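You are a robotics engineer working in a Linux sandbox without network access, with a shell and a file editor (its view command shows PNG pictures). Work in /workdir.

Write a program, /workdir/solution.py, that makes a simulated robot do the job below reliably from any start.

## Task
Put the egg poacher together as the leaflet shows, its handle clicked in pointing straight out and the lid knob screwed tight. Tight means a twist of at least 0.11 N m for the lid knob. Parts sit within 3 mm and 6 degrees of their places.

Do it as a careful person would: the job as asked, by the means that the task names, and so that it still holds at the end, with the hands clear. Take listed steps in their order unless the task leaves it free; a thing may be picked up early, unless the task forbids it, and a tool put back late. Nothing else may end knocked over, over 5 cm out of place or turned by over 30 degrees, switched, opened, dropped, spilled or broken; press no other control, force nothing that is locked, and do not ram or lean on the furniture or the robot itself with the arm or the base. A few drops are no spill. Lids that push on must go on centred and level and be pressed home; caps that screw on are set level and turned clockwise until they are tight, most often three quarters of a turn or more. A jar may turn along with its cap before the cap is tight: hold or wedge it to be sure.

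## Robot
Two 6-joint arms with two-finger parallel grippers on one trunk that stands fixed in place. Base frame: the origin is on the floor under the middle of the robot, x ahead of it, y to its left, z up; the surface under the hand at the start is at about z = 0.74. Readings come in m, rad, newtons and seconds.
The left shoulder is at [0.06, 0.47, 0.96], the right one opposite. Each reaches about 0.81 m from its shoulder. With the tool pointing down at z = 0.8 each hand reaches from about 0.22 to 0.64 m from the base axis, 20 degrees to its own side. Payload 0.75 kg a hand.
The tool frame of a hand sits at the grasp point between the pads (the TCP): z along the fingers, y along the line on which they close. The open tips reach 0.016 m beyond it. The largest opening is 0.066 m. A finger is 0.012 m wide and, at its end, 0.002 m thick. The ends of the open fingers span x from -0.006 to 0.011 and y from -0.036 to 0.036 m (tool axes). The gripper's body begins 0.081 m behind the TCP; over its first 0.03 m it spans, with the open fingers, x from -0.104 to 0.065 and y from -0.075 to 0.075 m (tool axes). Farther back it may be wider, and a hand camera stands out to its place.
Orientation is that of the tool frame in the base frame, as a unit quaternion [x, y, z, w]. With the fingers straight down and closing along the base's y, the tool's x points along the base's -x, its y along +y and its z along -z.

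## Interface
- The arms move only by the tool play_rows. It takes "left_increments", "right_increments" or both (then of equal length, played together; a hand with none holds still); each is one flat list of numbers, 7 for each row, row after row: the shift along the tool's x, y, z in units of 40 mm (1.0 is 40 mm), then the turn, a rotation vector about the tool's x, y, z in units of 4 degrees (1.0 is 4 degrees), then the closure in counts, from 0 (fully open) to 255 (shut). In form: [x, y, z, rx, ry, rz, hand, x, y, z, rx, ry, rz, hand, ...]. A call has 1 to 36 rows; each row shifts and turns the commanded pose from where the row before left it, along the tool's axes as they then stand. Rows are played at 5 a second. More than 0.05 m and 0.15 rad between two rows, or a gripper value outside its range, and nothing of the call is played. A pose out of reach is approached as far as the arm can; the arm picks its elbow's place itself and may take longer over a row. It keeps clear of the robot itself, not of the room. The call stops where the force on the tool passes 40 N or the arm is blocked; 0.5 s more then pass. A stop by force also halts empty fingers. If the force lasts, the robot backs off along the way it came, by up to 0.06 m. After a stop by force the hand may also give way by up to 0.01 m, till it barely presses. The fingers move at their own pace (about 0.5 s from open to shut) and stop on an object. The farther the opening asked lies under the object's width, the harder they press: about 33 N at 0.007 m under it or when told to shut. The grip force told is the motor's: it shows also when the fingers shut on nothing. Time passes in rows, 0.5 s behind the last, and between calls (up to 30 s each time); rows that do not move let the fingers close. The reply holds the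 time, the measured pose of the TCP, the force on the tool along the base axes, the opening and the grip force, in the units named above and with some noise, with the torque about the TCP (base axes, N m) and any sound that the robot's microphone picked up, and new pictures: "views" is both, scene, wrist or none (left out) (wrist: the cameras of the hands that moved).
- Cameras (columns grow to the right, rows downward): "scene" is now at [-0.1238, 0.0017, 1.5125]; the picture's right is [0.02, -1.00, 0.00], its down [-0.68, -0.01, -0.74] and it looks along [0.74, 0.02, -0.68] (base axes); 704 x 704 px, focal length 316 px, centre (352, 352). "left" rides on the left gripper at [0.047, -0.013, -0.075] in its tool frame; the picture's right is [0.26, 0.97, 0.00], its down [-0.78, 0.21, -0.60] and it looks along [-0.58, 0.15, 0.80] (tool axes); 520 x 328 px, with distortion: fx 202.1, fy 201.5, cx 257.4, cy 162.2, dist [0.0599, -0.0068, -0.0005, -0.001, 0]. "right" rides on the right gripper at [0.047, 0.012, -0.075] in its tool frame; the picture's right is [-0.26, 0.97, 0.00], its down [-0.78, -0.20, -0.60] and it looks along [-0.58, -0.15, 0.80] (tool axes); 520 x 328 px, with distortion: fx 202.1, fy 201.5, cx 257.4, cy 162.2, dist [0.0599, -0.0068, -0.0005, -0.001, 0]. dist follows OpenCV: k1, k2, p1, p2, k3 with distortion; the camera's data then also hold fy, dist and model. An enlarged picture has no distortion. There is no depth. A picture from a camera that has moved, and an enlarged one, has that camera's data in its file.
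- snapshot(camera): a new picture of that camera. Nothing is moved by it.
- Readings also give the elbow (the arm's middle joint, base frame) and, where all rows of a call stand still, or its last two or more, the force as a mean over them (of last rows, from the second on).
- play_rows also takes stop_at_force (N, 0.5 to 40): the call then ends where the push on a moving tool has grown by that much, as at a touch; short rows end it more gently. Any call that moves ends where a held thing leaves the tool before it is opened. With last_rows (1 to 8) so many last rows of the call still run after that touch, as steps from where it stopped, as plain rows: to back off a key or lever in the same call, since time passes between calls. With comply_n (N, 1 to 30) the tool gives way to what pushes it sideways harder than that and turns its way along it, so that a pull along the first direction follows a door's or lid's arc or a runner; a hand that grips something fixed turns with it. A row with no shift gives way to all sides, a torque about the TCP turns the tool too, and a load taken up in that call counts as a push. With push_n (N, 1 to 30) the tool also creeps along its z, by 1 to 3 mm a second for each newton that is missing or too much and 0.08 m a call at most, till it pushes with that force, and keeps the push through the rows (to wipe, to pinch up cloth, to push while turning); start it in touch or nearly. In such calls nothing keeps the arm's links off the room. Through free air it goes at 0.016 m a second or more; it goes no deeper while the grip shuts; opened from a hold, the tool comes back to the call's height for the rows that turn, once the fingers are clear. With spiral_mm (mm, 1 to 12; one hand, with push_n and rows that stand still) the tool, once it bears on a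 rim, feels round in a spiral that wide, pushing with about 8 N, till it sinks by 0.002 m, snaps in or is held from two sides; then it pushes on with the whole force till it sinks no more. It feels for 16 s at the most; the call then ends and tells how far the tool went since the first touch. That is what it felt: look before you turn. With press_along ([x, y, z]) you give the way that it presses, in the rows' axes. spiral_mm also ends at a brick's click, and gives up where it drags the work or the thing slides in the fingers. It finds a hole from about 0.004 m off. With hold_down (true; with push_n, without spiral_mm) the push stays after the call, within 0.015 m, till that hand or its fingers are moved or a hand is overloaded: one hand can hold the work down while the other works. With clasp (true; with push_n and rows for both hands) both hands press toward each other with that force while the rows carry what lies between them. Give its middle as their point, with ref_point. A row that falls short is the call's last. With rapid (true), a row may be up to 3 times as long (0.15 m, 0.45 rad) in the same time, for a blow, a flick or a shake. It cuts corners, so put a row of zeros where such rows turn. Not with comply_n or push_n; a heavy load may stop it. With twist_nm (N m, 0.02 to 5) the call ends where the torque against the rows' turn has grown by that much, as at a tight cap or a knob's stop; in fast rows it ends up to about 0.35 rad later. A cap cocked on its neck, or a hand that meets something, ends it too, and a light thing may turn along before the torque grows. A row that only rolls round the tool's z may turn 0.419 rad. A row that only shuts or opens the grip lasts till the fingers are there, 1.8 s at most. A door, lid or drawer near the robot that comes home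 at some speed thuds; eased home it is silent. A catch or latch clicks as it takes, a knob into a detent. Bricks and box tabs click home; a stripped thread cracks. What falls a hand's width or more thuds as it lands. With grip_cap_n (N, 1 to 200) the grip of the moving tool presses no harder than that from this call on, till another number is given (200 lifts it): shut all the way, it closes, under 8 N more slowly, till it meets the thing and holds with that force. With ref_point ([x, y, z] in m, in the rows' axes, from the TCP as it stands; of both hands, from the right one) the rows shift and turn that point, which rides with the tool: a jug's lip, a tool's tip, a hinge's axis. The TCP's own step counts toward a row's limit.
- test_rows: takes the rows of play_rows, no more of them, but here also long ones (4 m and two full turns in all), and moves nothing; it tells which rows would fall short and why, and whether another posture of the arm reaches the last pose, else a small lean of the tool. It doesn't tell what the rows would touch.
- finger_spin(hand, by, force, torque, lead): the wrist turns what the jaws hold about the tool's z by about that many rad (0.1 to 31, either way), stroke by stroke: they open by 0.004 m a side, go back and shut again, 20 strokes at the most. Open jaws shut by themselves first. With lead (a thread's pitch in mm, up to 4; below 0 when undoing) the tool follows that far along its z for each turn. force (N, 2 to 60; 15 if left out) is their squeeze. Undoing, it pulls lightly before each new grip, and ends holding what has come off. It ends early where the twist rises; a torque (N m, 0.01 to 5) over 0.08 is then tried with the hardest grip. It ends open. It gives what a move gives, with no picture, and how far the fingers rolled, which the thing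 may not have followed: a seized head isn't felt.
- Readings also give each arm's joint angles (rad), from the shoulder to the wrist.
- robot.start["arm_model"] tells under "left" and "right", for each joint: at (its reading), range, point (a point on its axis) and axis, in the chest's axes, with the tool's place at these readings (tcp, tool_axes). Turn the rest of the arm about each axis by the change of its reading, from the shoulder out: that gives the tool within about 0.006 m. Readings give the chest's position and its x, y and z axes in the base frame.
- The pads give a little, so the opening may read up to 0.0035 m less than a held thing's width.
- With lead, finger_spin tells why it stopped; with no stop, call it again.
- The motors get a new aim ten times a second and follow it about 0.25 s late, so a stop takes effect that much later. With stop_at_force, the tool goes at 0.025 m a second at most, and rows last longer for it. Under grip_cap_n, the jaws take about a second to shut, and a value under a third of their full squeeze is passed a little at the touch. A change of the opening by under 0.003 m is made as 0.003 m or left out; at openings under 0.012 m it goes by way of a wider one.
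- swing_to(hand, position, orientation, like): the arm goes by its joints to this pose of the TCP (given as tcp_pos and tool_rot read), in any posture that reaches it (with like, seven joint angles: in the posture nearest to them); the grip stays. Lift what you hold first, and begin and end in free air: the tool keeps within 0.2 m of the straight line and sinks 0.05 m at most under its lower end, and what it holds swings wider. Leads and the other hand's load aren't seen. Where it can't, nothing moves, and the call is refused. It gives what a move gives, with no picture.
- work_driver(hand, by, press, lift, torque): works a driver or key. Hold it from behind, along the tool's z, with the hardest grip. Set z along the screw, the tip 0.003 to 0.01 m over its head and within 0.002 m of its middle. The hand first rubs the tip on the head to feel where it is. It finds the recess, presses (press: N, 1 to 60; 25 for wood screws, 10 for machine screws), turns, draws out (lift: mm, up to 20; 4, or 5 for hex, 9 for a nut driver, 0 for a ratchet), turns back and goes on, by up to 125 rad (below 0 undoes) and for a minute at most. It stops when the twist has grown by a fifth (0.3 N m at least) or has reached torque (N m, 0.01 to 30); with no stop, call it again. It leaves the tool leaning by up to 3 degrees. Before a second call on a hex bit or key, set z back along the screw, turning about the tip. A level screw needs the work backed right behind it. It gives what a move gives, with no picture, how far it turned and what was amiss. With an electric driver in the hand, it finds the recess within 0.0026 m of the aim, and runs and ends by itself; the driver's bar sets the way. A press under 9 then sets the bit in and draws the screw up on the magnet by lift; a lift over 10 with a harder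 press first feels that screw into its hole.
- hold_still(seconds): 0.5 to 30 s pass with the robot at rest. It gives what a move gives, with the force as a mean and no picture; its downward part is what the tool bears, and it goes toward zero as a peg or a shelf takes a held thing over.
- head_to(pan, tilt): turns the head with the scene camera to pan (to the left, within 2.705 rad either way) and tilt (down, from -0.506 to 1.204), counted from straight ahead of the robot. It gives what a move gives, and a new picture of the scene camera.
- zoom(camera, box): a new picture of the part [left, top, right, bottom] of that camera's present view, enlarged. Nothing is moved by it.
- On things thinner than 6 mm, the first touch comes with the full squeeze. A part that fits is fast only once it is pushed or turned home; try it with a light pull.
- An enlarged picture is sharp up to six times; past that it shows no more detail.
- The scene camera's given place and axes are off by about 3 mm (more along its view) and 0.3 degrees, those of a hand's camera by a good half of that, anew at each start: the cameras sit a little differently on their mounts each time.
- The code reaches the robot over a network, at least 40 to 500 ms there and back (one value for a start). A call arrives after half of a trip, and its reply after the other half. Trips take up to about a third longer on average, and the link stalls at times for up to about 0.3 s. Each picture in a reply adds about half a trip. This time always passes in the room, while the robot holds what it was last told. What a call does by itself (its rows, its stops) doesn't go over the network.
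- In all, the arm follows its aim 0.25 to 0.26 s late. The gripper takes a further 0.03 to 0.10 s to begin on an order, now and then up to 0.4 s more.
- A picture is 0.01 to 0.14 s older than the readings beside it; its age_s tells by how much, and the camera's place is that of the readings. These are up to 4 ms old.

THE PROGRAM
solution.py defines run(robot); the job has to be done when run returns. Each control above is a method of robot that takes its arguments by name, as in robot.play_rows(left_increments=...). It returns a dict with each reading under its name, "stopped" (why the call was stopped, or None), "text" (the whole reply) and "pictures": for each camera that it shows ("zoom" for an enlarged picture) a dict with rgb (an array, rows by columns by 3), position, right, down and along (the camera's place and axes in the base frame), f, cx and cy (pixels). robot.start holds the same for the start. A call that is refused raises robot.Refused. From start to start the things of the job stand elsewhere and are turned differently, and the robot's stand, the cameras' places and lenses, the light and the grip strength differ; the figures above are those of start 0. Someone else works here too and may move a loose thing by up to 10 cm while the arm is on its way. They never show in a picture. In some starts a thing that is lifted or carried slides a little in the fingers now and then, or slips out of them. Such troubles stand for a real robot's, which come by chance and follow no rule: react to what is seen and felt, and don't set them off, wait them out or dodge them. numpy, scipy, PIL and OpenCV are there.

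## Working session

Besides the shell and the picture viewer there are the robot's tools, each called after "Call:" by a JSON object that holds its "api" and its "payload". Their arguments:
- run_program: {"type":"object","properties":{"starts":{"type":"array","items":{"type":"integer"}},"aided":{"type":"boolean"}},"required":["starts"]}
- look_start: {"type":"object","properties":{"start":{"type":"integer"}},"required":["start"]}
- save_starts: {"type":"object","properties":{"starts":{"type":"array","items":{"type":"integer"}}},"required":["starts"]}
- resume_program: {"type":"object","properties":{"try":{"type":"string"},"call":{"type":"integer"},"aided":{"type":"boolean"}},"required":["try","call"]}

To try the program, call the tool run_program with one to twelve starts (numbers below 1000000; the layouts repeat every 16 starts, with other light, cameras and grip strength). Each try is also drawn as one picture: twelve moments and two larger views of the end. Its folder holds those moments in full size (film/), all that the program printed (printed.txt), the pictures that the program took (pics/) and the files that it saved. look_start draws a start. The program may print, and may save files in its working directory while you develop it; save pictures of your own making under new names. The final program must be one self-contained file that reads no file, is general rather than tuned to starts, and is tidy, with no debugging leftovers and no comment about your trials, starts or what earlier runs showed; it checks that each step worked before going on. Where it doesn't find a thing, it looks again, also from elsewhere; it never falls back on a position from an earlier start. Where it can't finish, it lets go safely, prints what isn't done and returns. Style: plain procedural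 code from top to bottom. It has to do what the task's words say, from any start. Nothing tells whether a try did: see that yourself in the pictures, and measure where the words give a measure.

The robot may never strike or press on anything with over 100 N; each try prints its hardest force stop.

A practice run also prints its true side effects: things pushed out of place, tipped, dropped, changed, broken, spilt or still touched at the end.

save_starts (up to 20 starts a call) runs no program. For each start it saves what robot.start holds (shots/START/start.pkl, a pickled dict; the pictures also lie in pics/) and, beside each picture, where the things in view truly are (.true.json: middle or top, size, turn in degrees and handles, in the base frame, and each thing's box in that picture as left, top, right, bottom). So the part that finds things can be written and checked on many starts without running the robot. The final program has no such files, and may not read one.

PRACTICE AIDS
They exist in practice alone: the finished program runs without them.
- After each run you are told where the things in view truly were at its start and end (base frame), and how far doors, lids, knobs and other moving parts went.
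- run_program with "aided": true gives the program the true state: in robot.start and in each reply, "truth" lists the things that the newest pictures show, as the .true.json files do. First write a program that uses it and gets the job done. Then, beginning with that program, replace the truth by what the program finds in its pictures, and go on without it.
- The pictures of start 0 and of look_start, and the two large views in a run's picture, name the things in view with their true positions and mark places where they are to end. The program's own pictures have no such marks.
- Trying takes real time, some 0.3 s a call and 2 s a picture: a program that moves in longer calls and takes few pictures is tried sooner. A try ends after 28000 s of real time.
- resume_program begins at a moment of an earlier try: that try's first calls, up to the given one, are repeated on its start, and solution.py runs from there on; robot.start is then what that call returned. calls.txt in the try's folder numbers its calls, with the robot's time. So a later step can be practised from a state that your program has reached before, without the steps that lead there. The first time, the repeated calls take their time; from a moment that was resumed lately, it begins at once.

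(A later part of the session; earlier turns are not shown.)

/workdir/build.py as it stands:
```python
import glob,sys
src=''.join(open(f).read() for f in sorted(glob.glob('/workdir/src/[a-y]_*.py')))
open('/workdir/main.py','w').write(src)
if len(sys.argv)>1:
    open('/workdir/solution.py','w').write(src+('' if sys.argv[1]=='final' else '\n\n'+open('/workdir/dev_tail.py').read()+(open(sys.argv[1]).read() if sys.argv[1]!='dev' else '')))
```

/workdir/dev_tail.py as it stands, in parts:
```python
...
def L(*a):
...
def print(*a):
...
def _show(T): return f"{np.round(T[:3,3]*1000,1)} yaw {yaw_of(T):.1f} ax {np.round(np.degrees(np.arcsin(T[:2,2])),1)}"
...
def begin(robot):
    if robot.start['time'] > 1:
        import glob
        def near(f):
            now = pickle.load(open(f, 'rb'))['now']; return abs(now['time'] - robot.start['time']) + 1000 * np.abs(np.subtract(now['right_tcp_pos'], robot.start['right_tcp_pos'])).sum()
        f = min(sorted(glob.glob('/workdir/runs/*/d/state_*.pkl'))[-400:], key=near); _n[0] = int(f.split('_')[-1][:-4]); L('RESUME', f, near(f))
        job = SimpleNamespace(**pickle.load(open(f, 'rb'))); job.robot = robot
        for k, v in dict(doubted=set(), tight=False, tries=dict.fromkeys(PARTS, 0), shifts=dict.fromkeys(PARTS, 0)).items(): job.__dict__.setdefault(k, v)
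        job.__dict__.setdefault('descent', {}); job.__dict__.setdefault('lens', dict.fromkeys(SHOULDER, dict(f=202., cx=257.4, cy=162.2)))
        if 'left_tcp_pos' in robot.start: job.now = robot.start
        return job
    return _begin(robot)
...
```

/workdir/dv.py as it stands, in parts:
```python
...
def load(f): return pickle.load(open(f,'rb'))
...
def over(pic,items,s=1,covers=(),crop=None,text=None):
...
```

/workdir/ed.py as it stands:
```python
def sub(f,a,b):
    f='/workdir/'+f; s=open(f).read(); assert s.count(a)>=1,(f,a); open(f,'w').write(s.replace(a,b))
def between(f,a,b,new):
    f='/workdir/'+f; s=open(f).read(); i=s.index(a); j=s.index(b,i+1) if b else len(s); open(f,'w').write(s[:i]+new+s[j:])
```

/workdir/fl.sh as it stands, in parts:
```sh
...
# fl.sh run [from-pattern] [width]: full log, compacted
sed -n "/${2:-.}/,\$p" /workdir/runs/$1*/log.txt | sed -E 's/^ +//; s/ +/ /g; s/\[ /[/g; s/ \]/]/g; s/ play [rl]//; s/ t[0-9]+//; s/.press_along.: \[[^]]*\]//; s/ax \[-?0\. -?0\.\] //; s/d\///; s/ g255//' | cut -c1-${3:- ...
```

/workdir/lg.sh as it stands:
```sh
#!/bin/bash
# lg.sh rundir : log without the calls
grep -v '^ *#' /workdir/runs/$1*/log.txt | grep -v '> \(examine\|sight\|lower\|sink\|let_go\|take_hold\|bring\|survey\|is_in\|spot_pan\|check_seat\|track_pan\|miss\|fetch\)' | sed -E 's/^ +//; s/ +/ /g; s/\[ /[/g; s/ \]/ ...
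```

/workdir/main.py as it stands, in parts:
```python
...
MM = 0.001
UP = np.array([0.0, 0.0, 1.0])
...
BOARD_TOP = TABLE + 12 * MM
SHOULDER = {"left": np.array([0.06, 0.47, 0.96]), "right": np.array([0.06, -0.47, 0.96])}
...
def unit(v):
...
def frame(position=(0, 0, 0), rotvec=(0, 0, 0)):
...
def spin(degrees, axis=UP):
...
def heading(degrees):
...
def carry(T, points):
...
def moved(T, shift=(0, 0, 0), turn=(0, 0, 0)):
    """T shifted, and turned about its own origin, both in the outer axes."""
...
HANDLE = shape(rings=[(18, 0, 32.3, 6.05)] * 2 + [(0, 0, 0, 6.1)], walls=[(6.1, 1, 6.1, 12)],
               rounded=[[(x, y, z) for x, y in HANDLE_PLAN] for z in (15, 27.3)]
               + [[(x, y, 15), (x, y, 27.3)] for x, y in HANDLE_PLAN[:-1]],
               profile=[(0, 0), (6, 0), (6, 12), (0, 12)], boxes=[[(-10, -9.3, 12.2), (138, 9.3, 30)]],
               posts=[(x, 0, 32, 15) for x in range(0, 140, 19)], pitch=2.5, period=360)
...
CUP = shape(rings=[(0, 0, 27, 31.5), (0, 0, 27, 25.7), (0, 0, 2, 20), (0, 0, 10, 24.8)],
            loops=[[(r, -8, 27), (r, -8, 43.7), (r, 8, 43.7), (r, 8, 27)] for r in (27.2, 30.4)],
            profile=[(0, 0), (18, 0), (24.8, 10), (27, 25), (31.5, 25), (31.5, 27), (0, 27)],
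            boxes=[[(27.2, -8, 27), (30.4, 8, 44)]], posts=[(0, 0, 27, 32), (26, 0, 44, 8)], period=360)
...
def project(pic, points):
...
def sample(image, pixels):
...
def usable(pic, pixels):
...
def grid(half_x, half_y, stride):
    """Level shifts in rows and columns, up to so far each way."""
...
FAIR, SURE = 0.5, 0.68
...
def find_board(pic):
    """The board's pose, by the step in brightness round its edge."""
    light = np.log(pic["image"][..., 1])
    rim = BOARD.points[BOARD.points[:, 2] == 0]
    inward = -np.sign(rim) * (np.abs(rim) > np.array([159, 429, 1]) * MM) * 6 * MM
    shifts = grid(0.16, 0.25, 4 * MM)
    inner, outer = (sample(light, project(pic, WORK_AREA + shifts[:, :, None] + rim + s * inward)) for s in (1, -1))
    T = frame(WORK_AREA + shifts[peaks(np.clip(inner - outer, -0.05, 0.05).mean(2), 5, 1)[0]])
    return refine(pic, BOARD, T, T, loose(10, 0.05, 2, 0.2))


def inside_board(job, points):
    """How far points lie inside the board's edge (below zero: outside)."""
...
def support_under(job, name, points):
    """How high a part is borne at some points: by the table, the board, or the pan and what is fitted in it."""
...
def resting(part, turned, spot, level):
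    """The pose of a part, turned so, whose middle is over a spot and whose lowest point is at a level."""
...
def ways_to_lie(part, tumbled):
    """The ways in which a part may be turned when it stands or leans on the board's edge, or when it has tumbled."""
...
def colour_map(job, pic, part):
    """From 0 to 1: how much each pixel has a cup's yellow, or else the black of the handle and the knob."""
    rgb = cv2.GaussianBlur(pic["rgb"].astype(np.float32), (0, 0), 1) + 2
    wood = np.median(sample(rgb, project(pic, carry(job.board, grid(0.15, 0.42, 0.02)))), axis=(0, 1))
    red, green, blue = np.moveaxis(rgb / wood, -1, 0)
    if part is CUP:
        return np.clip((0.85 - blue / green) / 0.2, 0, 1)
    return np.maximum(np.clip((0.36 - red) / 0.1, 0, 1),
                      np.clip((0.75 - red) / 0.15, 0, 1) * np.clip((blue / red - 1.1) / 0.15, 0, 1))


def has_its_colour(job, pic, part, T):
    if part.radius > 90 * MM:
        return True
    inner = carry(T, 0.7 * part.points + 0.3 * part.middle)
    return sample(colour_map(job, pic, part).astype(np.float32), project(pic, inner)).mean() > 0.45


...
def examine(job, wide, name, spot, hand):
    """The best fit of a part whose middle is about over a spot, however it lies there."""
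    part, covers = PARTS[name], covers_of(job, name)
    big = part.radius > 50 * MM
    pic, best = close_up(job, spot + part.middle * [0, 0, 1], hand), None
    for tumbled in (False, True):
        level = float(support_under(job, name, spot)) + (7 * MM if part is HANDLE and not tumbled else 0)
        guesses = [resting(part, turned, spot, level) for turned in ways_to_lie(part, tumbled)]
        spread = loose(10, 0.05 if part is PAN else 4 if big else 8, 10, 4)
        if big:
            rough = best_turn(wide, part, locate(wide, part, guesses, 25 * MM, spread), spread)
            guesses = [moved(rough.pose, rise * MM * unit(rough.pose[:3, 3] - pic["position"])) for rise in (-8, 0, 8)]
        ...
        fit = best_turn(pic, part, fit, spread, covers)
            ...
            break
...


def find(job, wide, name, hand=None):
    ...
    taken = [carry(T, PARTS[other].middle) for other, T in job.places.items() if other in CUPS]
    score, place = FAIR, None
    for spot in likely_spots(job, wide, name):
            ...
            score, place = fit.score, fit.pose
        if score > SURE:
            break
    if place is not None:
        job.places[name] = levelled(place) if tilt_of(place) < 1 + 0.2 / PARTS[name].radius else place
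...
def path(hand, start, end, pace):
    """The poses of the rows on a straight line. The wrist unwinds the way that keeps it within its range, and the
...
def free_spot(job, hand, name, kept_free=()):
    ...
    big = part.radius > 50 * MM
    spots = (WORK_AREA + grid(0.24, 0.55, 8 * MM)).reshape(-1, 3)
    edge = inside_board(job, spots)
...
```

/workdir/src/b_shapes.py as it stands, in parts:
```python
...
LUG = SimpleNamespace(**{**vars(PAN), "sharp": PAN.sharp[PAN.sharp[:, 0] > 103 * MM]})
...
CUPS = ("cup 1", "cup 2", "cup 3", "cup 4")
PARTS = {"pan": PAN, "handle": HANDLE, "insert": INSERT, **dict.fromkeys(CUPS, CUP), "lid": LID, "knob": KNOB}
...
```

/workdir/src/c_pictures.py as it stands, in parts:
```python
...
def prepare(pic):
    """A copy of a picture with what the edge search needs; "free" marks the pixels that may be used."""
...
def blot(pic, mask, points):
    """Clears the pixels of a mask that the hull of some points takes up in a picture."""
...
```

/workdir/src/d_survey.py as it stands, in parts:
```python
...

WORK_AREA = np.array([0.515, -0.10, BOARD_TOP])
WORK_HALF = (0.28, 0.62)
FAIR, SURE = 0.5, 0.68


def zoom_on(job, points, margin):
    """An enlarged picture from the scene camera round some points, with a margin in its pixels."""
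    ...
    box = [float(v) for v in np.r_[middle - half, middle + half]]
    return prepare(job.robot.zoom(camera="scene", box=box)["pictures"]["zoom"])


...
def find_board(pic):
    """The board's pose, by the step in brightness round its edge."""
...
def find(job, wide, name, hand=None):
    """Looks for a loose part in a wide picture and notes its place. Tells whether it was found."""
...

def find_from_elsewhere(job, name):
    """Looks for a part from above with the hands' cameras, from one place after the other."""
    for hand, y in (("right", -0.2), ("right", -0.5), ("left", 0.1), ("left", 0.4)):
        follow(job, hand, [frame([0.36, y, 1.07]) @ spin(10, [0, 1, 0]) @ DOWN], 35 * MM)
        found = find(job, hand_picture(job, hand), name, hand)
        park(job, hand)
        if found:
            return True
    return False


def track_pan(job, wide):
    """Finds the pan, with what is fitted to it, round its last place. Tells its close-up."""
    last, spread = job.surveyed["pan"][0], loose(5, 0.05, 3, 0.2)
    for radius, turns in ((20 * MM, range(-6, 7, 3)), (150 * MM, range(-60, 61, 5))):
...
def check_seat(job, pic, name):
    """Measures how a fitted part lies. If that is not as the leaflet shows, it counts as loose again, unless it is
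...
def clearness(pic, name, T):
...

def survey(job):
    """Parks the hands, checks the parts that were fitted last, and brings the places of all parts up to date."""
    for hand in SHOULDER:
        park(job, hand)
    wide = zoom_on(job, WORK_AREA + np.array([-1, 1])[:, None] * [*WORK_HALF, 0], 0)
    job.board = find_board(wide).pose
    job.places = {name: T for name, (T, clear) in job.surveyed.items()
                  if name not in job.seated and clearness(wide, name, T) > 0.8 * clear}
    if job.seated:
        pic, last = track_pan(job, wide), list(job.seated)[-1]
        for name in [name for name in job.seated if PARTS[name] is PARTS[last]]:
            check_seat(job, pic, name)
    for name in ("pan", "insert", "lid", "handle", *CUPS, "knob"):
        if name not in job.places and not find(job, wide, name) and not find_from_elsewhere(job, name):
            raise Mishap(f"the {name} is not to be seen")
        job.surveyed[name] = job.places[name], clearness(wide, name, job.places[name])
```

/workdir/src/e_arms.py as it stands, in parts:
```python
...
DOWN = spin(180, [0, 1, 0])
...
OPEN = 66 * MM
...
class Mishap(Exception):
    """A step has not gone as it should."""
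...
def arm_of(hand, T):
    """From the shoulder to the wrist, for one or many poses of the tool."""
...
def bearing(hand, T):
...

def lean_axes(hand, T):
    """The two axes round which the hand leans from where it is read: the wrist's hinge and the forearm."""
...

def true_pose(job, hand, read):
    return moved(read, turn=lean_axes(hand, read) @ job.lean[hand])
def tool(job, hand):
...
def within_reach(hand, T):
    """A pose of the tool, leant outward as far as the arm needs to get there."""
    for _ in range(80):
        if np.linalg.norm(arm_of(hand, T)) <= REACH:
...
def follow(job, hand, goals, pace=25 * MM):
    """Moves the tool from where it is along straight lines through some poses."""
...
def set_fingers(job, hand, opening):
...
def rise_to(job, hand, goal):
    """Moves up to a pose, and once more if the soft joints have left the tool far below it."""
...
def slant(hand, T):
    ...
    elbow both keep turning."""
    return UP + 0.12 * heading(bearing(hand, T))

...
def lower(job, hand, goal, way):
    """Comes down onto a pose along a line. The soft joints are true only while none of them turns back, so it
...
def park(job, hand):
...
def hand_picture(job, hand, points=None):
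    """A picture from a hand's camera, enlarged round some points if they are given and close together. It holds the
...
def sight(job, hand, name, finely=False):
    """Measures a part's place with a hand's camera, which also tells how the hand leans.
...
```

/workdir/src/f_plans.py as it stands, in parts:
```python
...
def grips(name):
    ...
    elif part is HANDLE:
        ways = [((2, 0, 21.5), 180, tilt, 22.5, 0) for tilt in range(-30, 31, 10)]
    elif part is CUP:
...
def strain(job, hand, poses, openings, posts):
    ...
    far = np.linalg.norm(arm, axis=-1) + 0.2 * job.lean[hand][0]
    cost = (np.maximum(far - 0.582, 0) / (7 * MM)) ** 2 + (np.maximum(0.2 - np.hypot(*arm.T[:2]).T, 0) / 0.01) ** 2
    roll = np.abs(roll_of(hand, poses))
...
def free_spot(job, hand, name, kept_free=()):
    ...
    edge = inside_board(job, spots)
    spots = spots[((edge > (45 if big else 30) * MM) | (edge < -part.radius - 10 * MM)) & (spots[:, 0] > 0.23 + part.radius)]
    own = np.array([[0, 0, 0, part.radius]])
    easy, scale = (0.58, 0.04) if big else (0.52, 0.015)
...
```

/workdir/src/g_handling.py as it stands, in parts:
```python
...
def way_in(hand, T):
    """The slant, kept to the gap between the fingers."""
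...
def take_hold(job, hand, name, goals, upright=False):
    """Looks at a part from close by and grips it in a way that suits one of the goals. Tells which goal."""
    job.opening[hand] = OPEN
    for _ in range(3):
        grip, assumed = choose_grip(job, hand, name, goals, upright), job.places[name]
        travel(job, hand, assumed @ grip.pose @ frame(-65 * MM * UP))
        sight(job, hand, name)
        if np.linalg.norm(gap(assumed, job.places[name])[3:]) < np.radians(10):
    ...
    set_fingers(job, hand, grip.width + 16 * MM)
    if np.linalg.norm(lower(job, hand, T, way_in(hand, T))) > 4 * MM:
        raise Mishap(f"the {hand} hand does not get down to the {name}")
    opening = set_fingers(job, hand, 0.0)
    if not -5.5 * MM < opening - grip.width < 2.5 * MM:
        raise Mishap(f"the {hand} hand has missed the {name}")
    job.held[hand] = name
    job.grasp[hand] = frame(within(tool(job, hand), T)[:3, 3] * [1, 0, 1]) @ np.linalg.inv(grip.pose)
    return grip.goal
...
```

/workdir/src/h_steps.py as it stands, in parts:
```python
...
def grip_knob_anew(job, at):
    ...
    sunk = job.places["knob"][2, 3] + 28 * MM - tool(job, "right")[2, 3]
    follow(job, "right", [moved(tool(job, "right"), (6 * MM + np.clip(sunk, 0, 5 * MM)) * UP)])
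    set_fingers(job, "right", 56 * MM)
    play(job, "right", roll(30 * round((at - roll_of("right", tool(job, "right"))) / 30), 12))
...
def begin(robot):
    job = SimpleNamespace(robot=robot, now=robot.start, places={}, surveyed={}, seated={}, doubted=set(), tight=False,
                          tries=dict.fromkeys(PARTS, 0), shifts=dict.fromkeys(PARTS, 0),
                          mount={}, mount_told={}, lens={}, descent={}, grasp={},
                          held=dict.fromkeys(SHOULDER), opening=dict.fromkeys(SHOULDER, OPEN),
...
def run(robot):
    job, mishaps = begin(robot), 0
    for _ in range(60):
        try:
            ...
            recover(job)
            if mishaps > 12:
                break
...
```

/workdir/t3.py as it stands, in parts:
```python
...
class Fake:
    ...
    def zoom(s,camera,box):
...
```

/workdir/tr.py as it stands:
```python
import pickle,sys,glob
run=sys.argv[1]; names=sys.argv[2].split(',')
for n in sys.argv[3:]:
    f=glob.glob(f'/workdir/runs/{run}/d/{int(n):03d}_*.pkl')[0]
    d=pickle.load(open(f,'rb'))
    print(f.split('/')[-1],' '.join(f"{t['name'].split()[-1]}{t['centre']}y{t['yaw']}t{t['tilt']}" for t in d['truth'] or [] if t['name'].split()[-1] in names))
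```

```bash
cd /workdir; sed -n 68,99p runs/022_start1/log.txt | sed -E 's/^ +//; s/ +/ /g; s/\[ /[/g; s/ \]/]/g; s/ play [rl]//; s/ M\[[^]]*\]//; s/ax \[-?0\. -?0\.\] //' | cut -c1-150 | tail -21; grep -h see_pan runs/022_start1/log.txt | head -4 | sed -E 's/ +/ /g'; python3 mont.py /tmp/m.png 2 520 $(ls runs/022_start1/d/*see_pan.jpg | head -4)
```

```text
#52 t78 n33 d[-122.3 568.8 -112.3] g0 -> [493.3 -35.8 868.] yaw 80.1 ax [-2. -18.7] F[-8.9 -8.5 -0.9] op 66.0 
> sight right pan
d/015_see_pan score 0.67 [590.5 -30.6 752.6] yaw -89.2 moved [-1.6 -7.4 3.3] [0. 0. -0.] lean [-0.5 -1.2]
#54 t81 n4 d[-0.8 16.3 -11.7] g0 -> [491.9 -19.7 857.1] yaw 80.7 ax [-2.3 -20.2] F[-5.7 -5.4 1.3] op 66.0 
> sight right pan
d/016_see_pan score 0.65 [590.5 -28. 746.8] yaw -89.2 moved [-0. 2.6 -5.8] [0. 0. -0.1] lean [0.1 -0.7]
#56 t83 n4 d[0. 0. 0.] g182 -> [491.9 -19.2 855.7] yaw 80.8 ax [-2. -20.] F[-9.3 -7.9 0.] op 19.2 
> lower right [491.8 -11.6 810.6] yaw 80.8 ax [3.1 19.7] 
#57 t84 n3 d[2.5 9.2 -12.] g182 -> [494.2 -11.5 843.9] yaw 80.8 ax [-2.3 -20.3] F[-10.2 -7.6 1.2] op 19.2 
#58 t86 n3 d[-0.3 1.6 -10.] g182 -> [495.5 -7.4 837.6] yaw 80.3 ax [-3.2 -20.6] F[0.9 -0.1 1.9] op 19.2 
#59 t87 n3 d[-1.9 -2.5 -8.1] g182 -> [494.4 -9. 830.7] yaw 80.5 ax [-3. -20.4] F[3. 1.8 2.4] op 19.2 
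#60 t88 n2 d[-1.2 -1.4 -6.] g182 -> [492.7 -10.3 822.7] yaw 80.6 ax [-2.9 -20.4] F[2.5 3.2 2.] op 19.2 
#61 t89 n2 d[-0.2 -0.5 -3.6] g182 -> [493. -10.4 820.4] yaw 80.5 ax [-3.1 -20.3] F[2.5 2.9 2.3] op 19.2 
#62 t90 n2 d[-0.5 -0.6 -2.9] g182 -> [491.9 -11.4 816.9] yaw 80.5 ax [-2.9 -20.3] F[3.3 2.3 1.4] op 19.2 
#63 t91 n2 d[0.1 -0. -2.5] g182 -> [491.8 -11.5 815.2] yaw 80.7 ax [-3. -20.4] F[2.4 1.5 2.] op 19.2 
#64 t92 n2 d[0.1 -0. -2.5] g182 -> [491.2 -11.6 812.9] yaw 80.5 ax [-2.8 -20.3] F[-6.2 -5.7 2.2] op 19.2 
#65 t93 n2 d[0.4 -0.1 -2.5] g182 -> [491.3 -11.6 812.8] yaw 80.6 ax [-2.7 -20.2] F[-9. -9.1 4.4] op 19.0 
#66 t94 n2 d[0.3 -0.1 -2.5] g182 -> [491.9 -12. 808.6] yaw 80.5 ax [-2.5 -20.1] F[-5.6 -5.9 1.8] op 19.2 
short [0.1 -0.4 -2.]
#67 t96 n4 d[0. 0. 0.] g255 -> [493.6 -14.3 804.2] yaw 80.4 ax [-2.4 -19.9] F[-1.3 -2.9 3.3] op 10.5 
PRINT Mishap: the right hand has missed the pan
 d/015_see_pan score 0.67 [590.5 -30.6 752.6] yaw -89.2 ax [0. 0.] moved [-1.6 -7.4 3.3] [ 0. 0. -0.] lean [-0.5 -1.2]
 d/016_see_pan score 0.65 [590.5 -28. 746.8] yaw -89.2 ax [0. 0.] moved [-0. 2.6 -5.8] [ 0. 0. -0.1] lean [ 0.1 -0.7]
 d/017_see_pan score 0.67 [587.9 -29.6 750.9] yaw -89.1 ax [0. 0.] moved [-4.2 -6.4 1.6] [0. 0. 0.] lean [-0.1 -0.8]
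 d/018_see_pan score 0.71 [588. -29.6 750.5] yaw -89.1 ax [0. 0.] moved [ 0.1 0. -0.4] [0. 0. 0.] lean [-0.1 -1. ]
```

View /tmp/m.png

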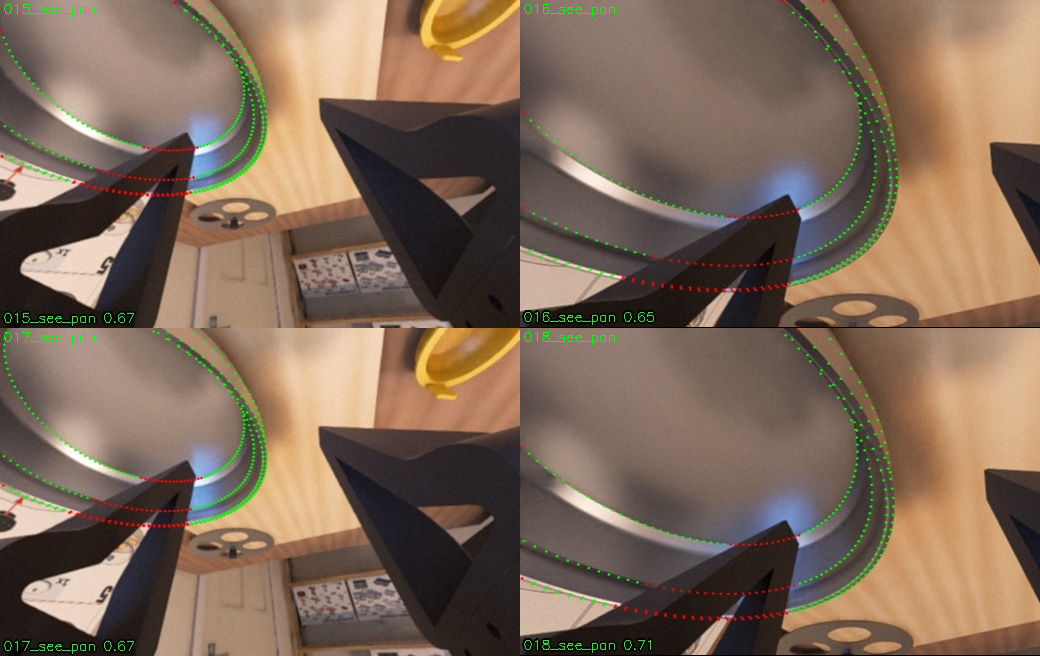

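```bash
cd /workdir; python3 - <<'E'
from ed import *
# handle grip higher, planner reach, relay spots farther from the plate
sub('src/f_plans.py','((2, 0, 21.5), 180','((2, 0, 24), 180')
sub('src/f_plans.py','far - 0.582','far - 0.575')
sub('src/f_plans.py','''    spots = spots[((edge > (45 if big else 30) * MM) | (edge < -part.radius - 10 * MM)) & (spots[:, 0] > 0.23 + part.radius)]
''','''    flat = (edge > (45 if big else 30) * MM) | (edge < -part.radius - 10 * MM)
    spots = spots[flat & (spots[:, 0] > 0.265 + part.radius) & (spots[:, 1] > -0.56)]
''')
# slant
between('src/e_arms.py','def lean_axes','def true_pose','''def slopes(hand, T):
    """How steeply, in rad, the line from the shoulder to the wrist rises, and how steeply the forearm does."""
    arm = arm_of(hand, T)
    line = np.arcsin(unit(arm)[2])
    return line, line - np.arccos(min(np.linalg.norm(arm) / 0.606, 1))


def lean_axes(hand, T):
    """The two axes round which the hand leans from where it is read: the wrist's hinge and the forearm."""
    out, slope = heading(bearing(hand, T)), slopes(hand, T)[1]
    return np.c_[np.cross(UP, out), np.cos(slope) * out + np.sin(slope) * UP]


''')
sub('src/e_arms.py','UP + 0.12 * heading(bearing(hand, T))','UP + np.clip(-np.tan(slopes(hand, T)).mean(), 0, 0.12) * heading(bearing(hand, T))')
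# take_hold
sub('src/g_handling.py','''    if np.linalg.norm(lower(job, hand, T, way_in(hand, T))) > 4 * MM:
        raise Mishap(f"the {hand} hand does not get down to the {name}")
    opening = set_fingers(job, hand, 0.0)
    if not -5.5 * MM < opening - grip.width < 2.5 * MM:
''','''    for height in (45 * MM, 60 * MM, None):
        if np.linalg.norm(lower(job, hand, T, way_in(hand, T))) < 3.8 * MM:
            break
        if height is None:
            raise Mishap(f"the {hand} hand does not get down to the {name}")
        rise_to(job, hand, moved(T, height * way_in(hand, T)))
        sight(job, hand, name, finely=True)
        T = job.places[name] @ grip.pose
    opening = set_fingers(job, hand, 0.0)
    if not -5.5 * MM < opening - grip.width < (9 if name == "pan" else 2.5) * MM:
''')
sub('src/g_handling.py','''    job.opening[hand] = OPEN
    for _ in range(3):
        grip''','''    job.opening[hand] = OPEN
    job.touched.add(name)
    job.misses[name] += 1
    for _ in range(3):
        grip''')
sub('src/g_handling.py','''    job.held[hand] = name
    job.grasp''','''    job.held[hand], job.misses[name] = name, 0
    job.grasp''')
# survey
sub('src/d_survey.py','''WORK_AREA = np.array([0.515, -0.10, BOARD_TOP])
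WORK_HALF = (0.28, 0.62)
''','''WORK_AREA = np.array([0.515, -0.10, BOARD_TOP])
WORK_HALF = (0.33, 0.64)
BASE_PLATE = np.array([(x, y, 0.833) for x in (0.0, 0.185) for y in (-0.62, 0.62)])
''')
sub('src/d_survey.py','''    return prepare(job.robot.zoom(camera="scene", box=box)["pictures"]["zoom"])
''','''    pic = prepare(job.robot.zoom(camera="scene", box=box)["pictures"]["zoom"])
    blot(pic, pic["free"], BASE_PLATE)
    return pic
''')
between('src/d_survey.py','def find_from_elsewhere','def track_pan','''def find_from_elsewhere(job, name):
    """Looks for a part from above with the hands' cameras, from one place after the other."""
    found = False
    for hand, places in (("right", [(0.3, -0.15), (0.5, -0.2), (0.5, -0.5), (0.3, -0.5)]),
                         ("left", [(0.3, 0.15), (0.5, 0.2), (0.4, 0.45)])):
        for x, y in places:
            if not found:
                follow(job, hand, [frame([x, y, 1.03]) @ spin(10, [0, 1, 0]) @ DOWN], 35 * MM)
                found = find(job, hand_picture(job, hand), name, hand)
        park(job, hand)
    return found


''')
between('src/d_survey.py','def survey',None,'''def survey(job):
    """Parks the hands, checks the parts that were fitted last, and brings the places of all parts up to date.
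    A part that the hand has missed twice running is looked for from elsewhere first."""
    for hand in SHOULDER:
        park(job, hand)
    wide = zoom_on(job, WORK_AREA + np.array([-1, 1])[:, None] * [0.28, 0.62, 0], 0)
    job.board = find_board(wide).pose
    job.places = {name: T for name, (T, clear) in job.surveyed.items()
                  if name not in ("pan", *job.touched, *job.seated) and clearness(wide, name, T) > 0.8 * clear}
    if job.seated:
        pic, last = track_pan(job, wide), list(job.seated)[-1]
        for name in [name for name in job.seated if PARTS[name] is PARTS[last]]:
            check_seat(job, pic, name)
    for name in ("pan", "insert", "lid", "handle", *CUPS, "knob"):
        if not (name in job.places or job.misses[name] % 3 == 2 and find_from_elsewhere(job, name)
                or find(job, wide, name) or find_from_elsewhere(job, name)):
            raise Mishap(f"the {name} is not to be seen")
        job.surveyed[name] = job.places[name], clearness(wide, name, job.places[name])
        job.touched.discard(name)
''')
sub('src/h_steps.py','''tries=dict.fromkeys(PARTS, 0), shifts=dict.fromkeys(PARTS, 0),
                          mount={}''','''tries=dict.fromkeys(PARTS, 0), shifts=dict.fromkeys(PARTS, 0), misses=dict.fromkeys(PARTS, 0),
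                          touched=set(), mount={}''')
sub('src/h_steps.py','''    follow(job, "right", [moved(tool(job, "right"), (6 * MM + np.clip(sunk, 0, 5 * MM)) * UP)])
''','''    pressed = (2 if job.now["stopped"] else 6) * MM
    follow(job, "right", [moved(tool(job, "right"), (pressed + np.clip(sunk + 2 * MM, -2 * MM, 5 * MM)) * UP)])
''')
sub('src/h_steps.py','for _ in range(60):','for _ in range(80):')
sub('src/h_steps.py','mishaps > 12','mishaps > 20')
sub('dev_tail.py',"dict(doubted=set(),","dict(touched=set(), misses=dict.fromkeys(PARTS, 0), doubted=set(),")
E
cat > x5.py <<'E'

def _run(robot):
    job = begin(robot); survey(job)
    for name in ('cup 1', 'cup 3', 'knob', 'handle', 'lid', 'insert', 'pan'):
        old = job.places.pop(name); t0 = time.time()
        ok = find_from_elsewhere(job, name)
        L('RESULT', name, ok, _show(old), '|', _show(job.places[name]) if ok else '', f'{time.time()-t0:.0f}s')
        job.places[name] = old
E
python3 build.py x5.py; nproc
```

```text
2
```

Call:
{"api": "run_program", "payload": {"starts": [5,6], "aided": true}}

```text
start 5: the program ran to its end; ended at 198 s after 80 calls; force stops 0; side effects: none; picture: runs/023_start5/film.png
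truly, at the start (base frame, m): poacher insert middle [0.639, 0.143, 0.766], turned 92.0 degrees; poaching cup middle [0.383, -0.138, 0.762], turned -28.0 degrees; poaching cup middle [0.388, 0.191, 0.762], turned -85.0 degrees; poaching cup middle [0.411, 0.034, 0.762], turned 149.0 degrees; poaching cup middle [0.411, -0.26, 0.762], turned -6.0 degrees; glass poacher lid middle [0.687, -0.604, 0.784], turned 112.0 degrees; lid knob middle [0.419, -0.418, 0.754], turned -102.0 degrees; pan handle middle [0.475, -0.488, 0.775], turned -90.0 degrees; beech pastry board middle [0.6, -0.22, 0.756], turned -90.0 degrees; poacher pan middle [0.64, -0.188, 0.781], turned -90.0 degrees
truly, at the end (base frame, m): poacher insert middle [0.639, 0.143, 0.766], turned 92.0 degrees; poaching cup middle [0.383, -0.138, 0.762], turned -28.0 degrees; poaching cup middle [0.388, 0.191, 0.762], turned -85.0 degrees; poaching cup middle [0.411, 0.034, 0.762], turned 149.0 degrees; poaching cup middle [0.411, -0.26, 0.762], turned -6.0 degrees; glass poacher lid middle [0.687, -0.604, 0.784], turned 112.0 degrees; lid knob middle [0.419, -0.418, 0.754], turned -102.0 degrees; pan handle middle [0.475, -0.488, 0.775], turned -90.0 degrees

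start 6: the program ran to its end; ended at 223 s after 91 calls; force stops 0; side effects: none; picture: runs/023_start6/film.png
truly, at the start (base frame, m): poacher insert middle [0.648, 0.272, 0.766], turned 81.0 degrees; poaching cup middle [0.454, 0.36, 0.774], turned -48.0 degrees; poaching cup middle [0.37, 0.204, 0.767], turned 99.0 degrees; poaching cup middle [0.431, -0.176, 0.774], turned -36.0 degrees; poaching cup middle [0.354, -0.058, 0.762], turned -60.0 degrees; glass poacher lid middle [0.644, -0.475, 0.783], turned -117.0 degrees; lid knob middle [0.364, -0.27, 0.754], turned -167.0 degrees; pan handle middle [0.425, -0.338, 0.775], turned -90.0 degrees; beech pastry board middle [0.55, -0.07, 0.756], turned -90.0 degrees; poacher pan middle [0.59, -0.038, 0.781], turned -90.0 degrees
truly, at the end (base frame, m): poacher insert middle [0.648, 0.272, 0.766], turned 81.0 degrees; poaching cup middle [0.454, 0.36, 0.774], turned -48.0 degrees; poaching cup middle [0.37, 0.204, 0.767], turned 99.0 degrees; poaching cup middle [0.431, -0.176, 0.774], turned -36.0 degrees; poaching cup middle [0.354, -0.058, 0.762], turned -60.0 degrees; glass poacher lid middle [0.644, -0.475, 0.783], turned -117.0 degrees; lid knob middle [0.364, -0.27, 0.754], turned -167.0 degrees; pan handle middle [0.425, -0.338, 0.775], turned -90.0 degrees; pepper pot middle [0.305, -0.755, 0.773], turned -90.0 degrees; salt pot middle [0.305, -0.835, 0.773], turned -90.0 degrees
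```

```bash
cd /workdir; for s in 5 6; do ./lg.sh 023_start$s 150 | grep -v '^> ' ; done
```

```text
STATE 1 real 2s
001_exam_pan score 0.66 [643.2 -176.8 757.7] yaw -88.2 0.66
002_exam_pan score 0.39 [616.4 -170.5 747.8] yaw -88.4 0.39
003_exam_pan score 0.30 [602.6 132. 751.9] yaw -18.2 0.30
004_exam_insert score 0.90 [641.5 139.6 753.6] yaw 92.4 ax [-0.2 0.5] 0.90
005_exam_lid score 0.86 [694.4 -604. 759.1] yaw -2.2 ax [3.5 -5.] 0.86
006_exam_handle score 0.85 [492.9 -431.5 754.1] yaw -89.9 ax [-1.1 1.] 0.85
007_exam_cup1 score 0.88 [391.4 185.9 739.] yaw -84.2 ax [-0.3 0.7] 0.88
008_exam_cup2 score 0.89 [389. -143.1 741.6] yaw -28.0 ax [-0.4 0.5] 0.89
009_exam_cup3 score 0.89 [415.1 29.1 741.2] yaw 150.7 ax [-0.1 0.5] 0.89
010_exam_cup4 score 0.89 [417.7 -265.1 742.8] yaw -4.4 ax [-0.2 0.6] 0.88
011_exam_knob score 0.79 [428.3 -423.8 743.8] yaw 18.7 ax [-1.6 1.2] 0.79
012_exam_cup1 score 0.66 [389.5 185.8 738.9] yaw -83.0 ax [1.1 -0.1] 0.67
013_exam_cup1 score 0.45 [610.8 -58. 787.3] yaw 129.7 ax [2.7 -82.7] 0.44
014_exam_cup1 score 0.35 [798.3 2.1 746.8] yaw -85.7 ax [21.1 -11.7] 0.34
RESULT cup 1 True [391.4 185.9 739.] yaw -84.2 | [389.5 185.8 738.9] yaw -83.0 ax [0. 0.] 18s
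015_exam_cup3 score 0.39 [582.6 -102.8 788.] yaw -97.9 ax [-2.9 76.1] 0.37
016_exam_cup3 score 0.39 [827.5 -1.7 746.6] yaw -75.0 ax [-23.1 -7.8] 0.39
017_exam_cup3 score 0.36 [397.3 56.7 775.6] yaw 108.0 ax [-74.7 4.4] 0.36
018_exam_cup3 score 0.51 [830.2 -377.9 746.] yaw 77.3 ax [6.6 20.5] 0.50
019_exam_cup3 score 0.48 [568.4 -123.6 787.7] yaw -11.5 ax [-32.5 57.1] 0.47
020_exam_cup3 score 0.58 [842.1 -334.8 787.1] yaw -159.5 ax [7.4 -0.6] 0.59
021_exam_cup3 score 0.34 [401.5 -237.5 776.] yaw 15.7 ax [-62.4 25.8] 0.34
022_exam_cup3 score 0.58 [418.8 -461.3 769.9] yaw 0.7 ax [65.5 -1.6] 0.56
023_exam_cup3 score 0.19 [305.3 -305.4 746.6] yaw -0.4 ax [-12.2 -21.7] 0.19
RESULT cup 3 True [415.1 29.1 741.2] yaw 150.7 | [418.8 -461.3 769.9] yaw 0.7 ax [65.5 -1.6] 46s
024_exam_knob score 0.70 [411.2 -418.1 738.2] yaw 47.2 ax [0.8 3.8] 0.70
RESULT knob True [428.3 -423.8 743.8] yaw 18.7 | [411.2 -418.1 738.2] yaw 47.2 ax [0. 0.] 12s
025_exam_handle score 0.88 [468.8 -419.4 758.2] yaw -91.0 ax [-1.6 -0.8] 0.89
RESULT handle True [492.9 -431.5 754.1] yaw -89.9 | [468.8 -419.4 758.2] yaw -91.0 ax [0. 0.] 12s
026_exam_lid score 0.33 [834.2 -450.6 738.3] yaw 1.0 ax [5.9 2.] 0.33
027_exam_lid score 0.38 [587.4 -178.3 810.6] yaw -0.5 ax [-1.3 -0.2] 0.38
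028_exam_lid score 0.35 [831.2 -366.4 737.4] yaw 0.5 ax [8. -0.6] 0.35
029_exam_lid score 0.32 [853.7 -358.4 745.1] yaw 2.3 ax [0.5 5.5] 0.32
030_exam_lid score 0.29 [738.8 -326.2 752.1] yaw -0.0 ax [-0.5 4.5] 0.30
031_exam_lid score 0.41 [818.4 -71.1 752.1] yaw -1.3 ax [-7.7 4.3] 0.40
032_exam_lid score 0.78 [681.3 -601.3 747.5] yaw -1.3 ax [4.7 -6.9] 0.78
RESULT lid True [694.4 -604. 759.1] yaw -2.2 ax [3.5 -5.] | [681.3 -601.3 747.5] yaw -1.3 ax [4.7 -6.9] 26s
033_exam_insert score 0.26 [824.3 -429. 755.8] yaw 25.4 ax [2.3 -6.8] 0.26
034_exam_insert score 0.34 [848.4 0.4 745.2] yaw 43.2 ax [1.9 -8.4] 0.34
035_exam_insert score 0.33 [599.7 -169.4 829.2] yaw 177.7 ax [3.5 3.7] 0.33
036_exam_insert score 0.72 [640.8 141.6 751.2] yaw 1.2 ax [0.8 -0.6] 0.72
RESULT insert True [641.5 139.6 753.6] yaw 92.4 | [640.8 141.6 751.2] yaw 1.2 ax [0. 0.] 35s
037_exam_pan score 0.68 [637.6 -184. 745.5] yaw -90.8 0.68
038_exam_pan score 0.30 [749.4 63.1 747.7] yaw -106.1 0.30
039_exam_pan score 0.33 [784.1 -332.1 735.7] yaw 88.4 0.33
RESULT pan True [643.2 -176.8 757.7] yaw -88.2 | [637.6 -184. 745.5] yaw -90.8 ax [0. 0.] 22s
END real 209s
STATE 1 real 2s
001_exam_pan score 0.67 [587.1 -24.2 761.5] yaw -88.9 0.66
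002_exam_pan score 0.35 [564.9 -22.8 747.8] yaw -89.7 0.35
003_exam_pan score 0.37 [610.8 -460.2 746.] yaw 0.8 0.37
004_exam_insert score 0.91 [646.2 272.6 758.7] yaw 80.9 ax [-0.2 0.2] 0.91
005_exam_lid score 0.85 [643.2 -471.4 758.7] yaw 1.5 ax [2.7 -5.1] 0.84
006_exam_handle score 0.81 [431.7 -273.5 759.8] yaw -89.7 ax [-0.5 0.1] 0.81
007_exam_cup1 score 0.67 [464. 368.1 742.9] yaw -51.8 ax [-1.3 -0.5] 0.68
008_exam_cup1 score 0.86 [354.1 -58.5 745.4] yaw -61.0 ax [-0.1 0.1] 0.86
009_exam_cup2 score 0.68 [464.1 368.2 742.7] yaw -51.9 ax [-1.3 -0.5] 0.68
010_exam_cup2 score 0.85 [379.7 204.4 751.4] yaw 102.3 ax [-26.5 -0.2] 0.85
011_exam_cup3 score 0.67 [464.1 368.2 742.7] yaw -51.8 ax [-1.3 -0.6] 0.67
012_exam_cup3 score 0.82 [433.4 -176.9 755.8] yaw -37.1 ax [-0.5 0.3] 0.82
013_exam_cup4 score 0.68 [463.8 368. 743.1] yaw -51.7 ax [-1.2 -0.5] 0.68
014_exam_knob score 0.74 [367.6 -272.4 743.7] yaw 42.0 ax [-2.3 1.6] 0.74
015_exam_cup1 score 0.83 [355.5 -39.1 740.9] yaw -0.0 ax [-0.7 -3.4] 0.82
016_exam_cup1 score 0.54 [821.8 -212.5 747.3] yaw -99.8 ax [-23.2 12.] 0.54
017_exam_cup1 score 0.43 [418.2 -147.9 758.1] yaw 1.9 ax [-20. -11.9] 0.43
018_exam_cup1 score 0.45 [437. -157.2 795.4] yaw 8.3 ax [-1. 14.3] 0.44
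019_exam_cup1 score 0.51 [818.3 -184.9 745.9] yaw -131.2 ax [-16.6 -18.4] 0.51
020_exam_cup1 score 0.36 [578.8 94.8 751.5] yaw -1.8 ax [2.3 6.6] 0.37
021_exam_cup1 score 0.43 [814.1 190.2 779.3] yaw -115.2 ax [-7.3 1.6] 0.44
022_exam_cup1 score 0.77 [365.2 -28.8 739.7] yaw -61.6 ax [-1.8 -6.1] 0.77
RESULT cup 1 True [354.1 -58.5 745.4] yaw -61.0 | [365.2 -28.8 739.7] yaw -61.6 ax [0. 0.] 45s
023_exam_cup3 score 0.84 [427.8 -163.5 749.4] yaw -40.1 ax [-0.1 -2.] 0.84
RESULT cup 3 True [433.4 -176.9 755.8] yaw -37.1 | [427.8 -163.5 749.4] yaw -40.1 ax [0. 0.] 8s
024_exam_knob score 0.81 [356.8 -255.1 736.4] yaw 10.6 ax [-2.2 1.5] 0.81
025_exam_knob score 0.53 [673.7 -71.5 757.1] yaw 0.3 ax [21.3 -12.4] 0.55
026_exam_knob score 0.42 [819.7 -152.2 752.] yaw 45.5 ax [56.4 -2.1] 0.42
RESULT knob True [367.6 -272.4 743.7] yaw 42.0 | [673.7 -71.5 757.1] yaw 0.3 ax [21.3 -12.4] 13s
027_exam_handle score 0.78 [422.7 -252. 759.4] yaw -91.5 ax [4.5 -4.] 0.78
RESULT handle True [431.7 -273.5 759.8] yaw -89.7 | [422.7 -252. 759.4] yaw -91.5 ax [4.5 -4.] 11s
028_exam_lid score 0.32 [791. -197.8 739.4] yaw 0.2 ax [8.7 0.9] 0.34
029_exam_lid score 0.58 [605. -458.3 755.4] yaw -3.1 ax [5.4 -4.9] 0.58
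030_exam_lid score 0.31 [785.4 -267.9 744.] yaw -1.3 ax [4.2 -7.9] 0.31
RESULT lid True [643.2 -471.4 758.7] yaw 1.5 ax [2.7 -5.1] | [605. -458.3 755.4] yaw -3.1 ax [5.4 -4.9] 11s
031_exam_insert score 0.32 [793. -181.3 747.2] yaw 98.8 ax [5.4 3.5] 0.33
032_exam_insert score 0.31 [787.3 -161.5 752.] yaw 85.9 ax [6. 0.4] 0.31
033_exam_insert score 0.27 [812.2 -395.2 753.9] yaw 164.6 ax [5.2 -2.8] 0.27
034_exam_insert score 0.36 [819.5 -101.7 758.] yaw -6.9 ax [8.5 -1.9] 0.36
035_exam_insert score 0.37 [835.9 -103.7 745.4] yaw 101.3 ax [4.7 1.7] 0.37
036_exam_insert score 0.25 [837.1 -390.6 744.9] yaw 94.9 ax [5.8 7.9] 0.24
037_exam_insert score 0.21 [854.5 -683.2 748.1] yaw 90.8 ax [-9.8 -2.8] 0.21
038_exam_insert score 0.19 [808. -683.3 757.2] yaw 89.4 ax [-5.7 5.2] 0.19
039_exam_insert score 0.20 [459.4 -329.2 763.1] yaw 86.7 ax [-1.6 -6.6] 0.20
040_exam_insert score 0.19 [227.1 -665.4 744.7] yaw 174.0 ax [1.8 6.7] 0.19
041_exam_insert score 0.22 [471.8 -595.5 756.7] yaw 88.3 ax [6.4 6.3] 0.22
042_exam_insert score 0.26 [826.8 -334.7 749.9] yaw 3.3 ax [7.3 -6.2] 0.26
043_exam_insert score 0.90 [663. 289.2 773.] yaw -9.7 ax [-2.6 -3.7] 0.90
RESULT insert True [646.2 272.6 758.7] yaw 80.9 | [663. 289.2 773.] yaw -9.7 ax [-2.6 -3.7] 101s
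044_exam_pan score 0.57 [591.1 -21.2 757.8] yaw -93.2 0.57
045_exam_pan score 0.40 [581. -24.2 747.3] yaw -83.0 0.40
046_exam_pan score 0.27 [708.5 -390.8 751.9] yaw 162.7 0.27
RESULT pan True [587.1 -24.2 761.5] yaw -88.9 | [591.1 -21.2 757.8] yaw -93.2 ax [0. 0.] 21s
END real 255s
```

```bash
cd /workdir; python3 - <<'E'
from ed import *
sub('src/d_survey.py','''WORK_AREA = np.array([0.515, -0.10, BOARD_TOP])
WORK_HALF = (0.33, 0.64)
''','''WORK_AREA = np.array([0.49, -0.10, BOARD_TOP])
WORK_HALF = (0.305, 0.62)
''')
sub('src/d_survey.py','[0.28, 0.62, 0], 0)','[0.26, WORK_HALF[1], 0], 0)')
sub('src/d_survey.py','grid(0.16, 0.25, 4 * MM)','grid(0.18, 0.25, 4 * MM)')
sub('src/d_survey.py','''    wood = np.median(sample(rgb, project(pic, carry(job.board, grid(0.15, 0.42, 0.02)))), axis=(0, 1))
''','''    board = project(pic, carry(job.board, grid(0.15, 0.42, 0.02)))
    wood = np.median(sample(rgb, board)[usable(pic, board) == usable(pic, board).max()], axis=0)
''')
sub('src/d_survey.py','''    inner = carry(T, 0.7 * part.points + 0.3 * part.middle)
    return sample(colour_map(job, pic, part).astype(np.float32), project(pic, inner)).mean() > 0.45
''','''    inner = project(pic, carry(T, 0.7 * part.points + 0.3 * part.middle))
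    show = usable(pic, inner)
    return (sample(colour_map(job, pic, part).astype(np.float32), inner) * show).sum() > 0.45 * show.sum()
''')
sub('src/d_survey.py','''        level = float(support_under(job, name, spot)) + (7 * MM if part is HANDLE and not tumbled else 0)
        guesses = [resting(part, turned, spot, level) for turned in ways_to_lie(part, tumbled)]
''','''        rests = 7 * MM if part is HANDLE and not tumbled else 0
        guesses = [resting(part, turned, spot, level + rests) for turned in ways_to_lie(part, tumbled)
                   for level in np.unique(support_under(job, name, spot + grid(reach, reach, 0.015)))]
''')
sub('src/d_survey.py','''    big = part.radius > 50 * MM
    pic, best''','''    big = part.radius > 50 * MM
    reach = 0 if big else 15 * MM
    pic, best''')
sub('src/d_survey.py','score, place = FAIR, None','score, place = 0.62 if hand else FAIR, None')
sub('src/d_survey.py','''        if score > SURE:
            break
    if place''','''        if score > (0.62 if name == "pan" else SURE):
            break
    if place''')
sub('src/f_plans.py','grid(0.24, 0.55, 8 * MM)','grid(0.26, 0.55, 8 * MM)')
E
python3 build.py dev; python3 - <<'E'
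import sys; sys.path.insert(0,'/workdir')
import os; os.chdir('/workdir')
from dv import *
import main
d=load('runs/023_start6/d/007_exam_cup1.pkl'); job=SimpleNamespace(**d['job']); pic=prepare(d['pic'])
main.close_up=lambda *a: pic
spot=carry(d['T'],CUP.middle); print(inside_board(job,spot))
f=examine(job,None,'cup 1',spot,None); print(f.score,show(f.pose))
cv2.imwrite('/tmp/m.png',over(pic,[(CUP,f.pose)],2,crop=60))
E
```

```text
-0.013029974580333392
0.823989984945828 p [453.6 361.1 755.4] yaw -48.5 tilt 0.4 axis [-0.3  0.1]
```

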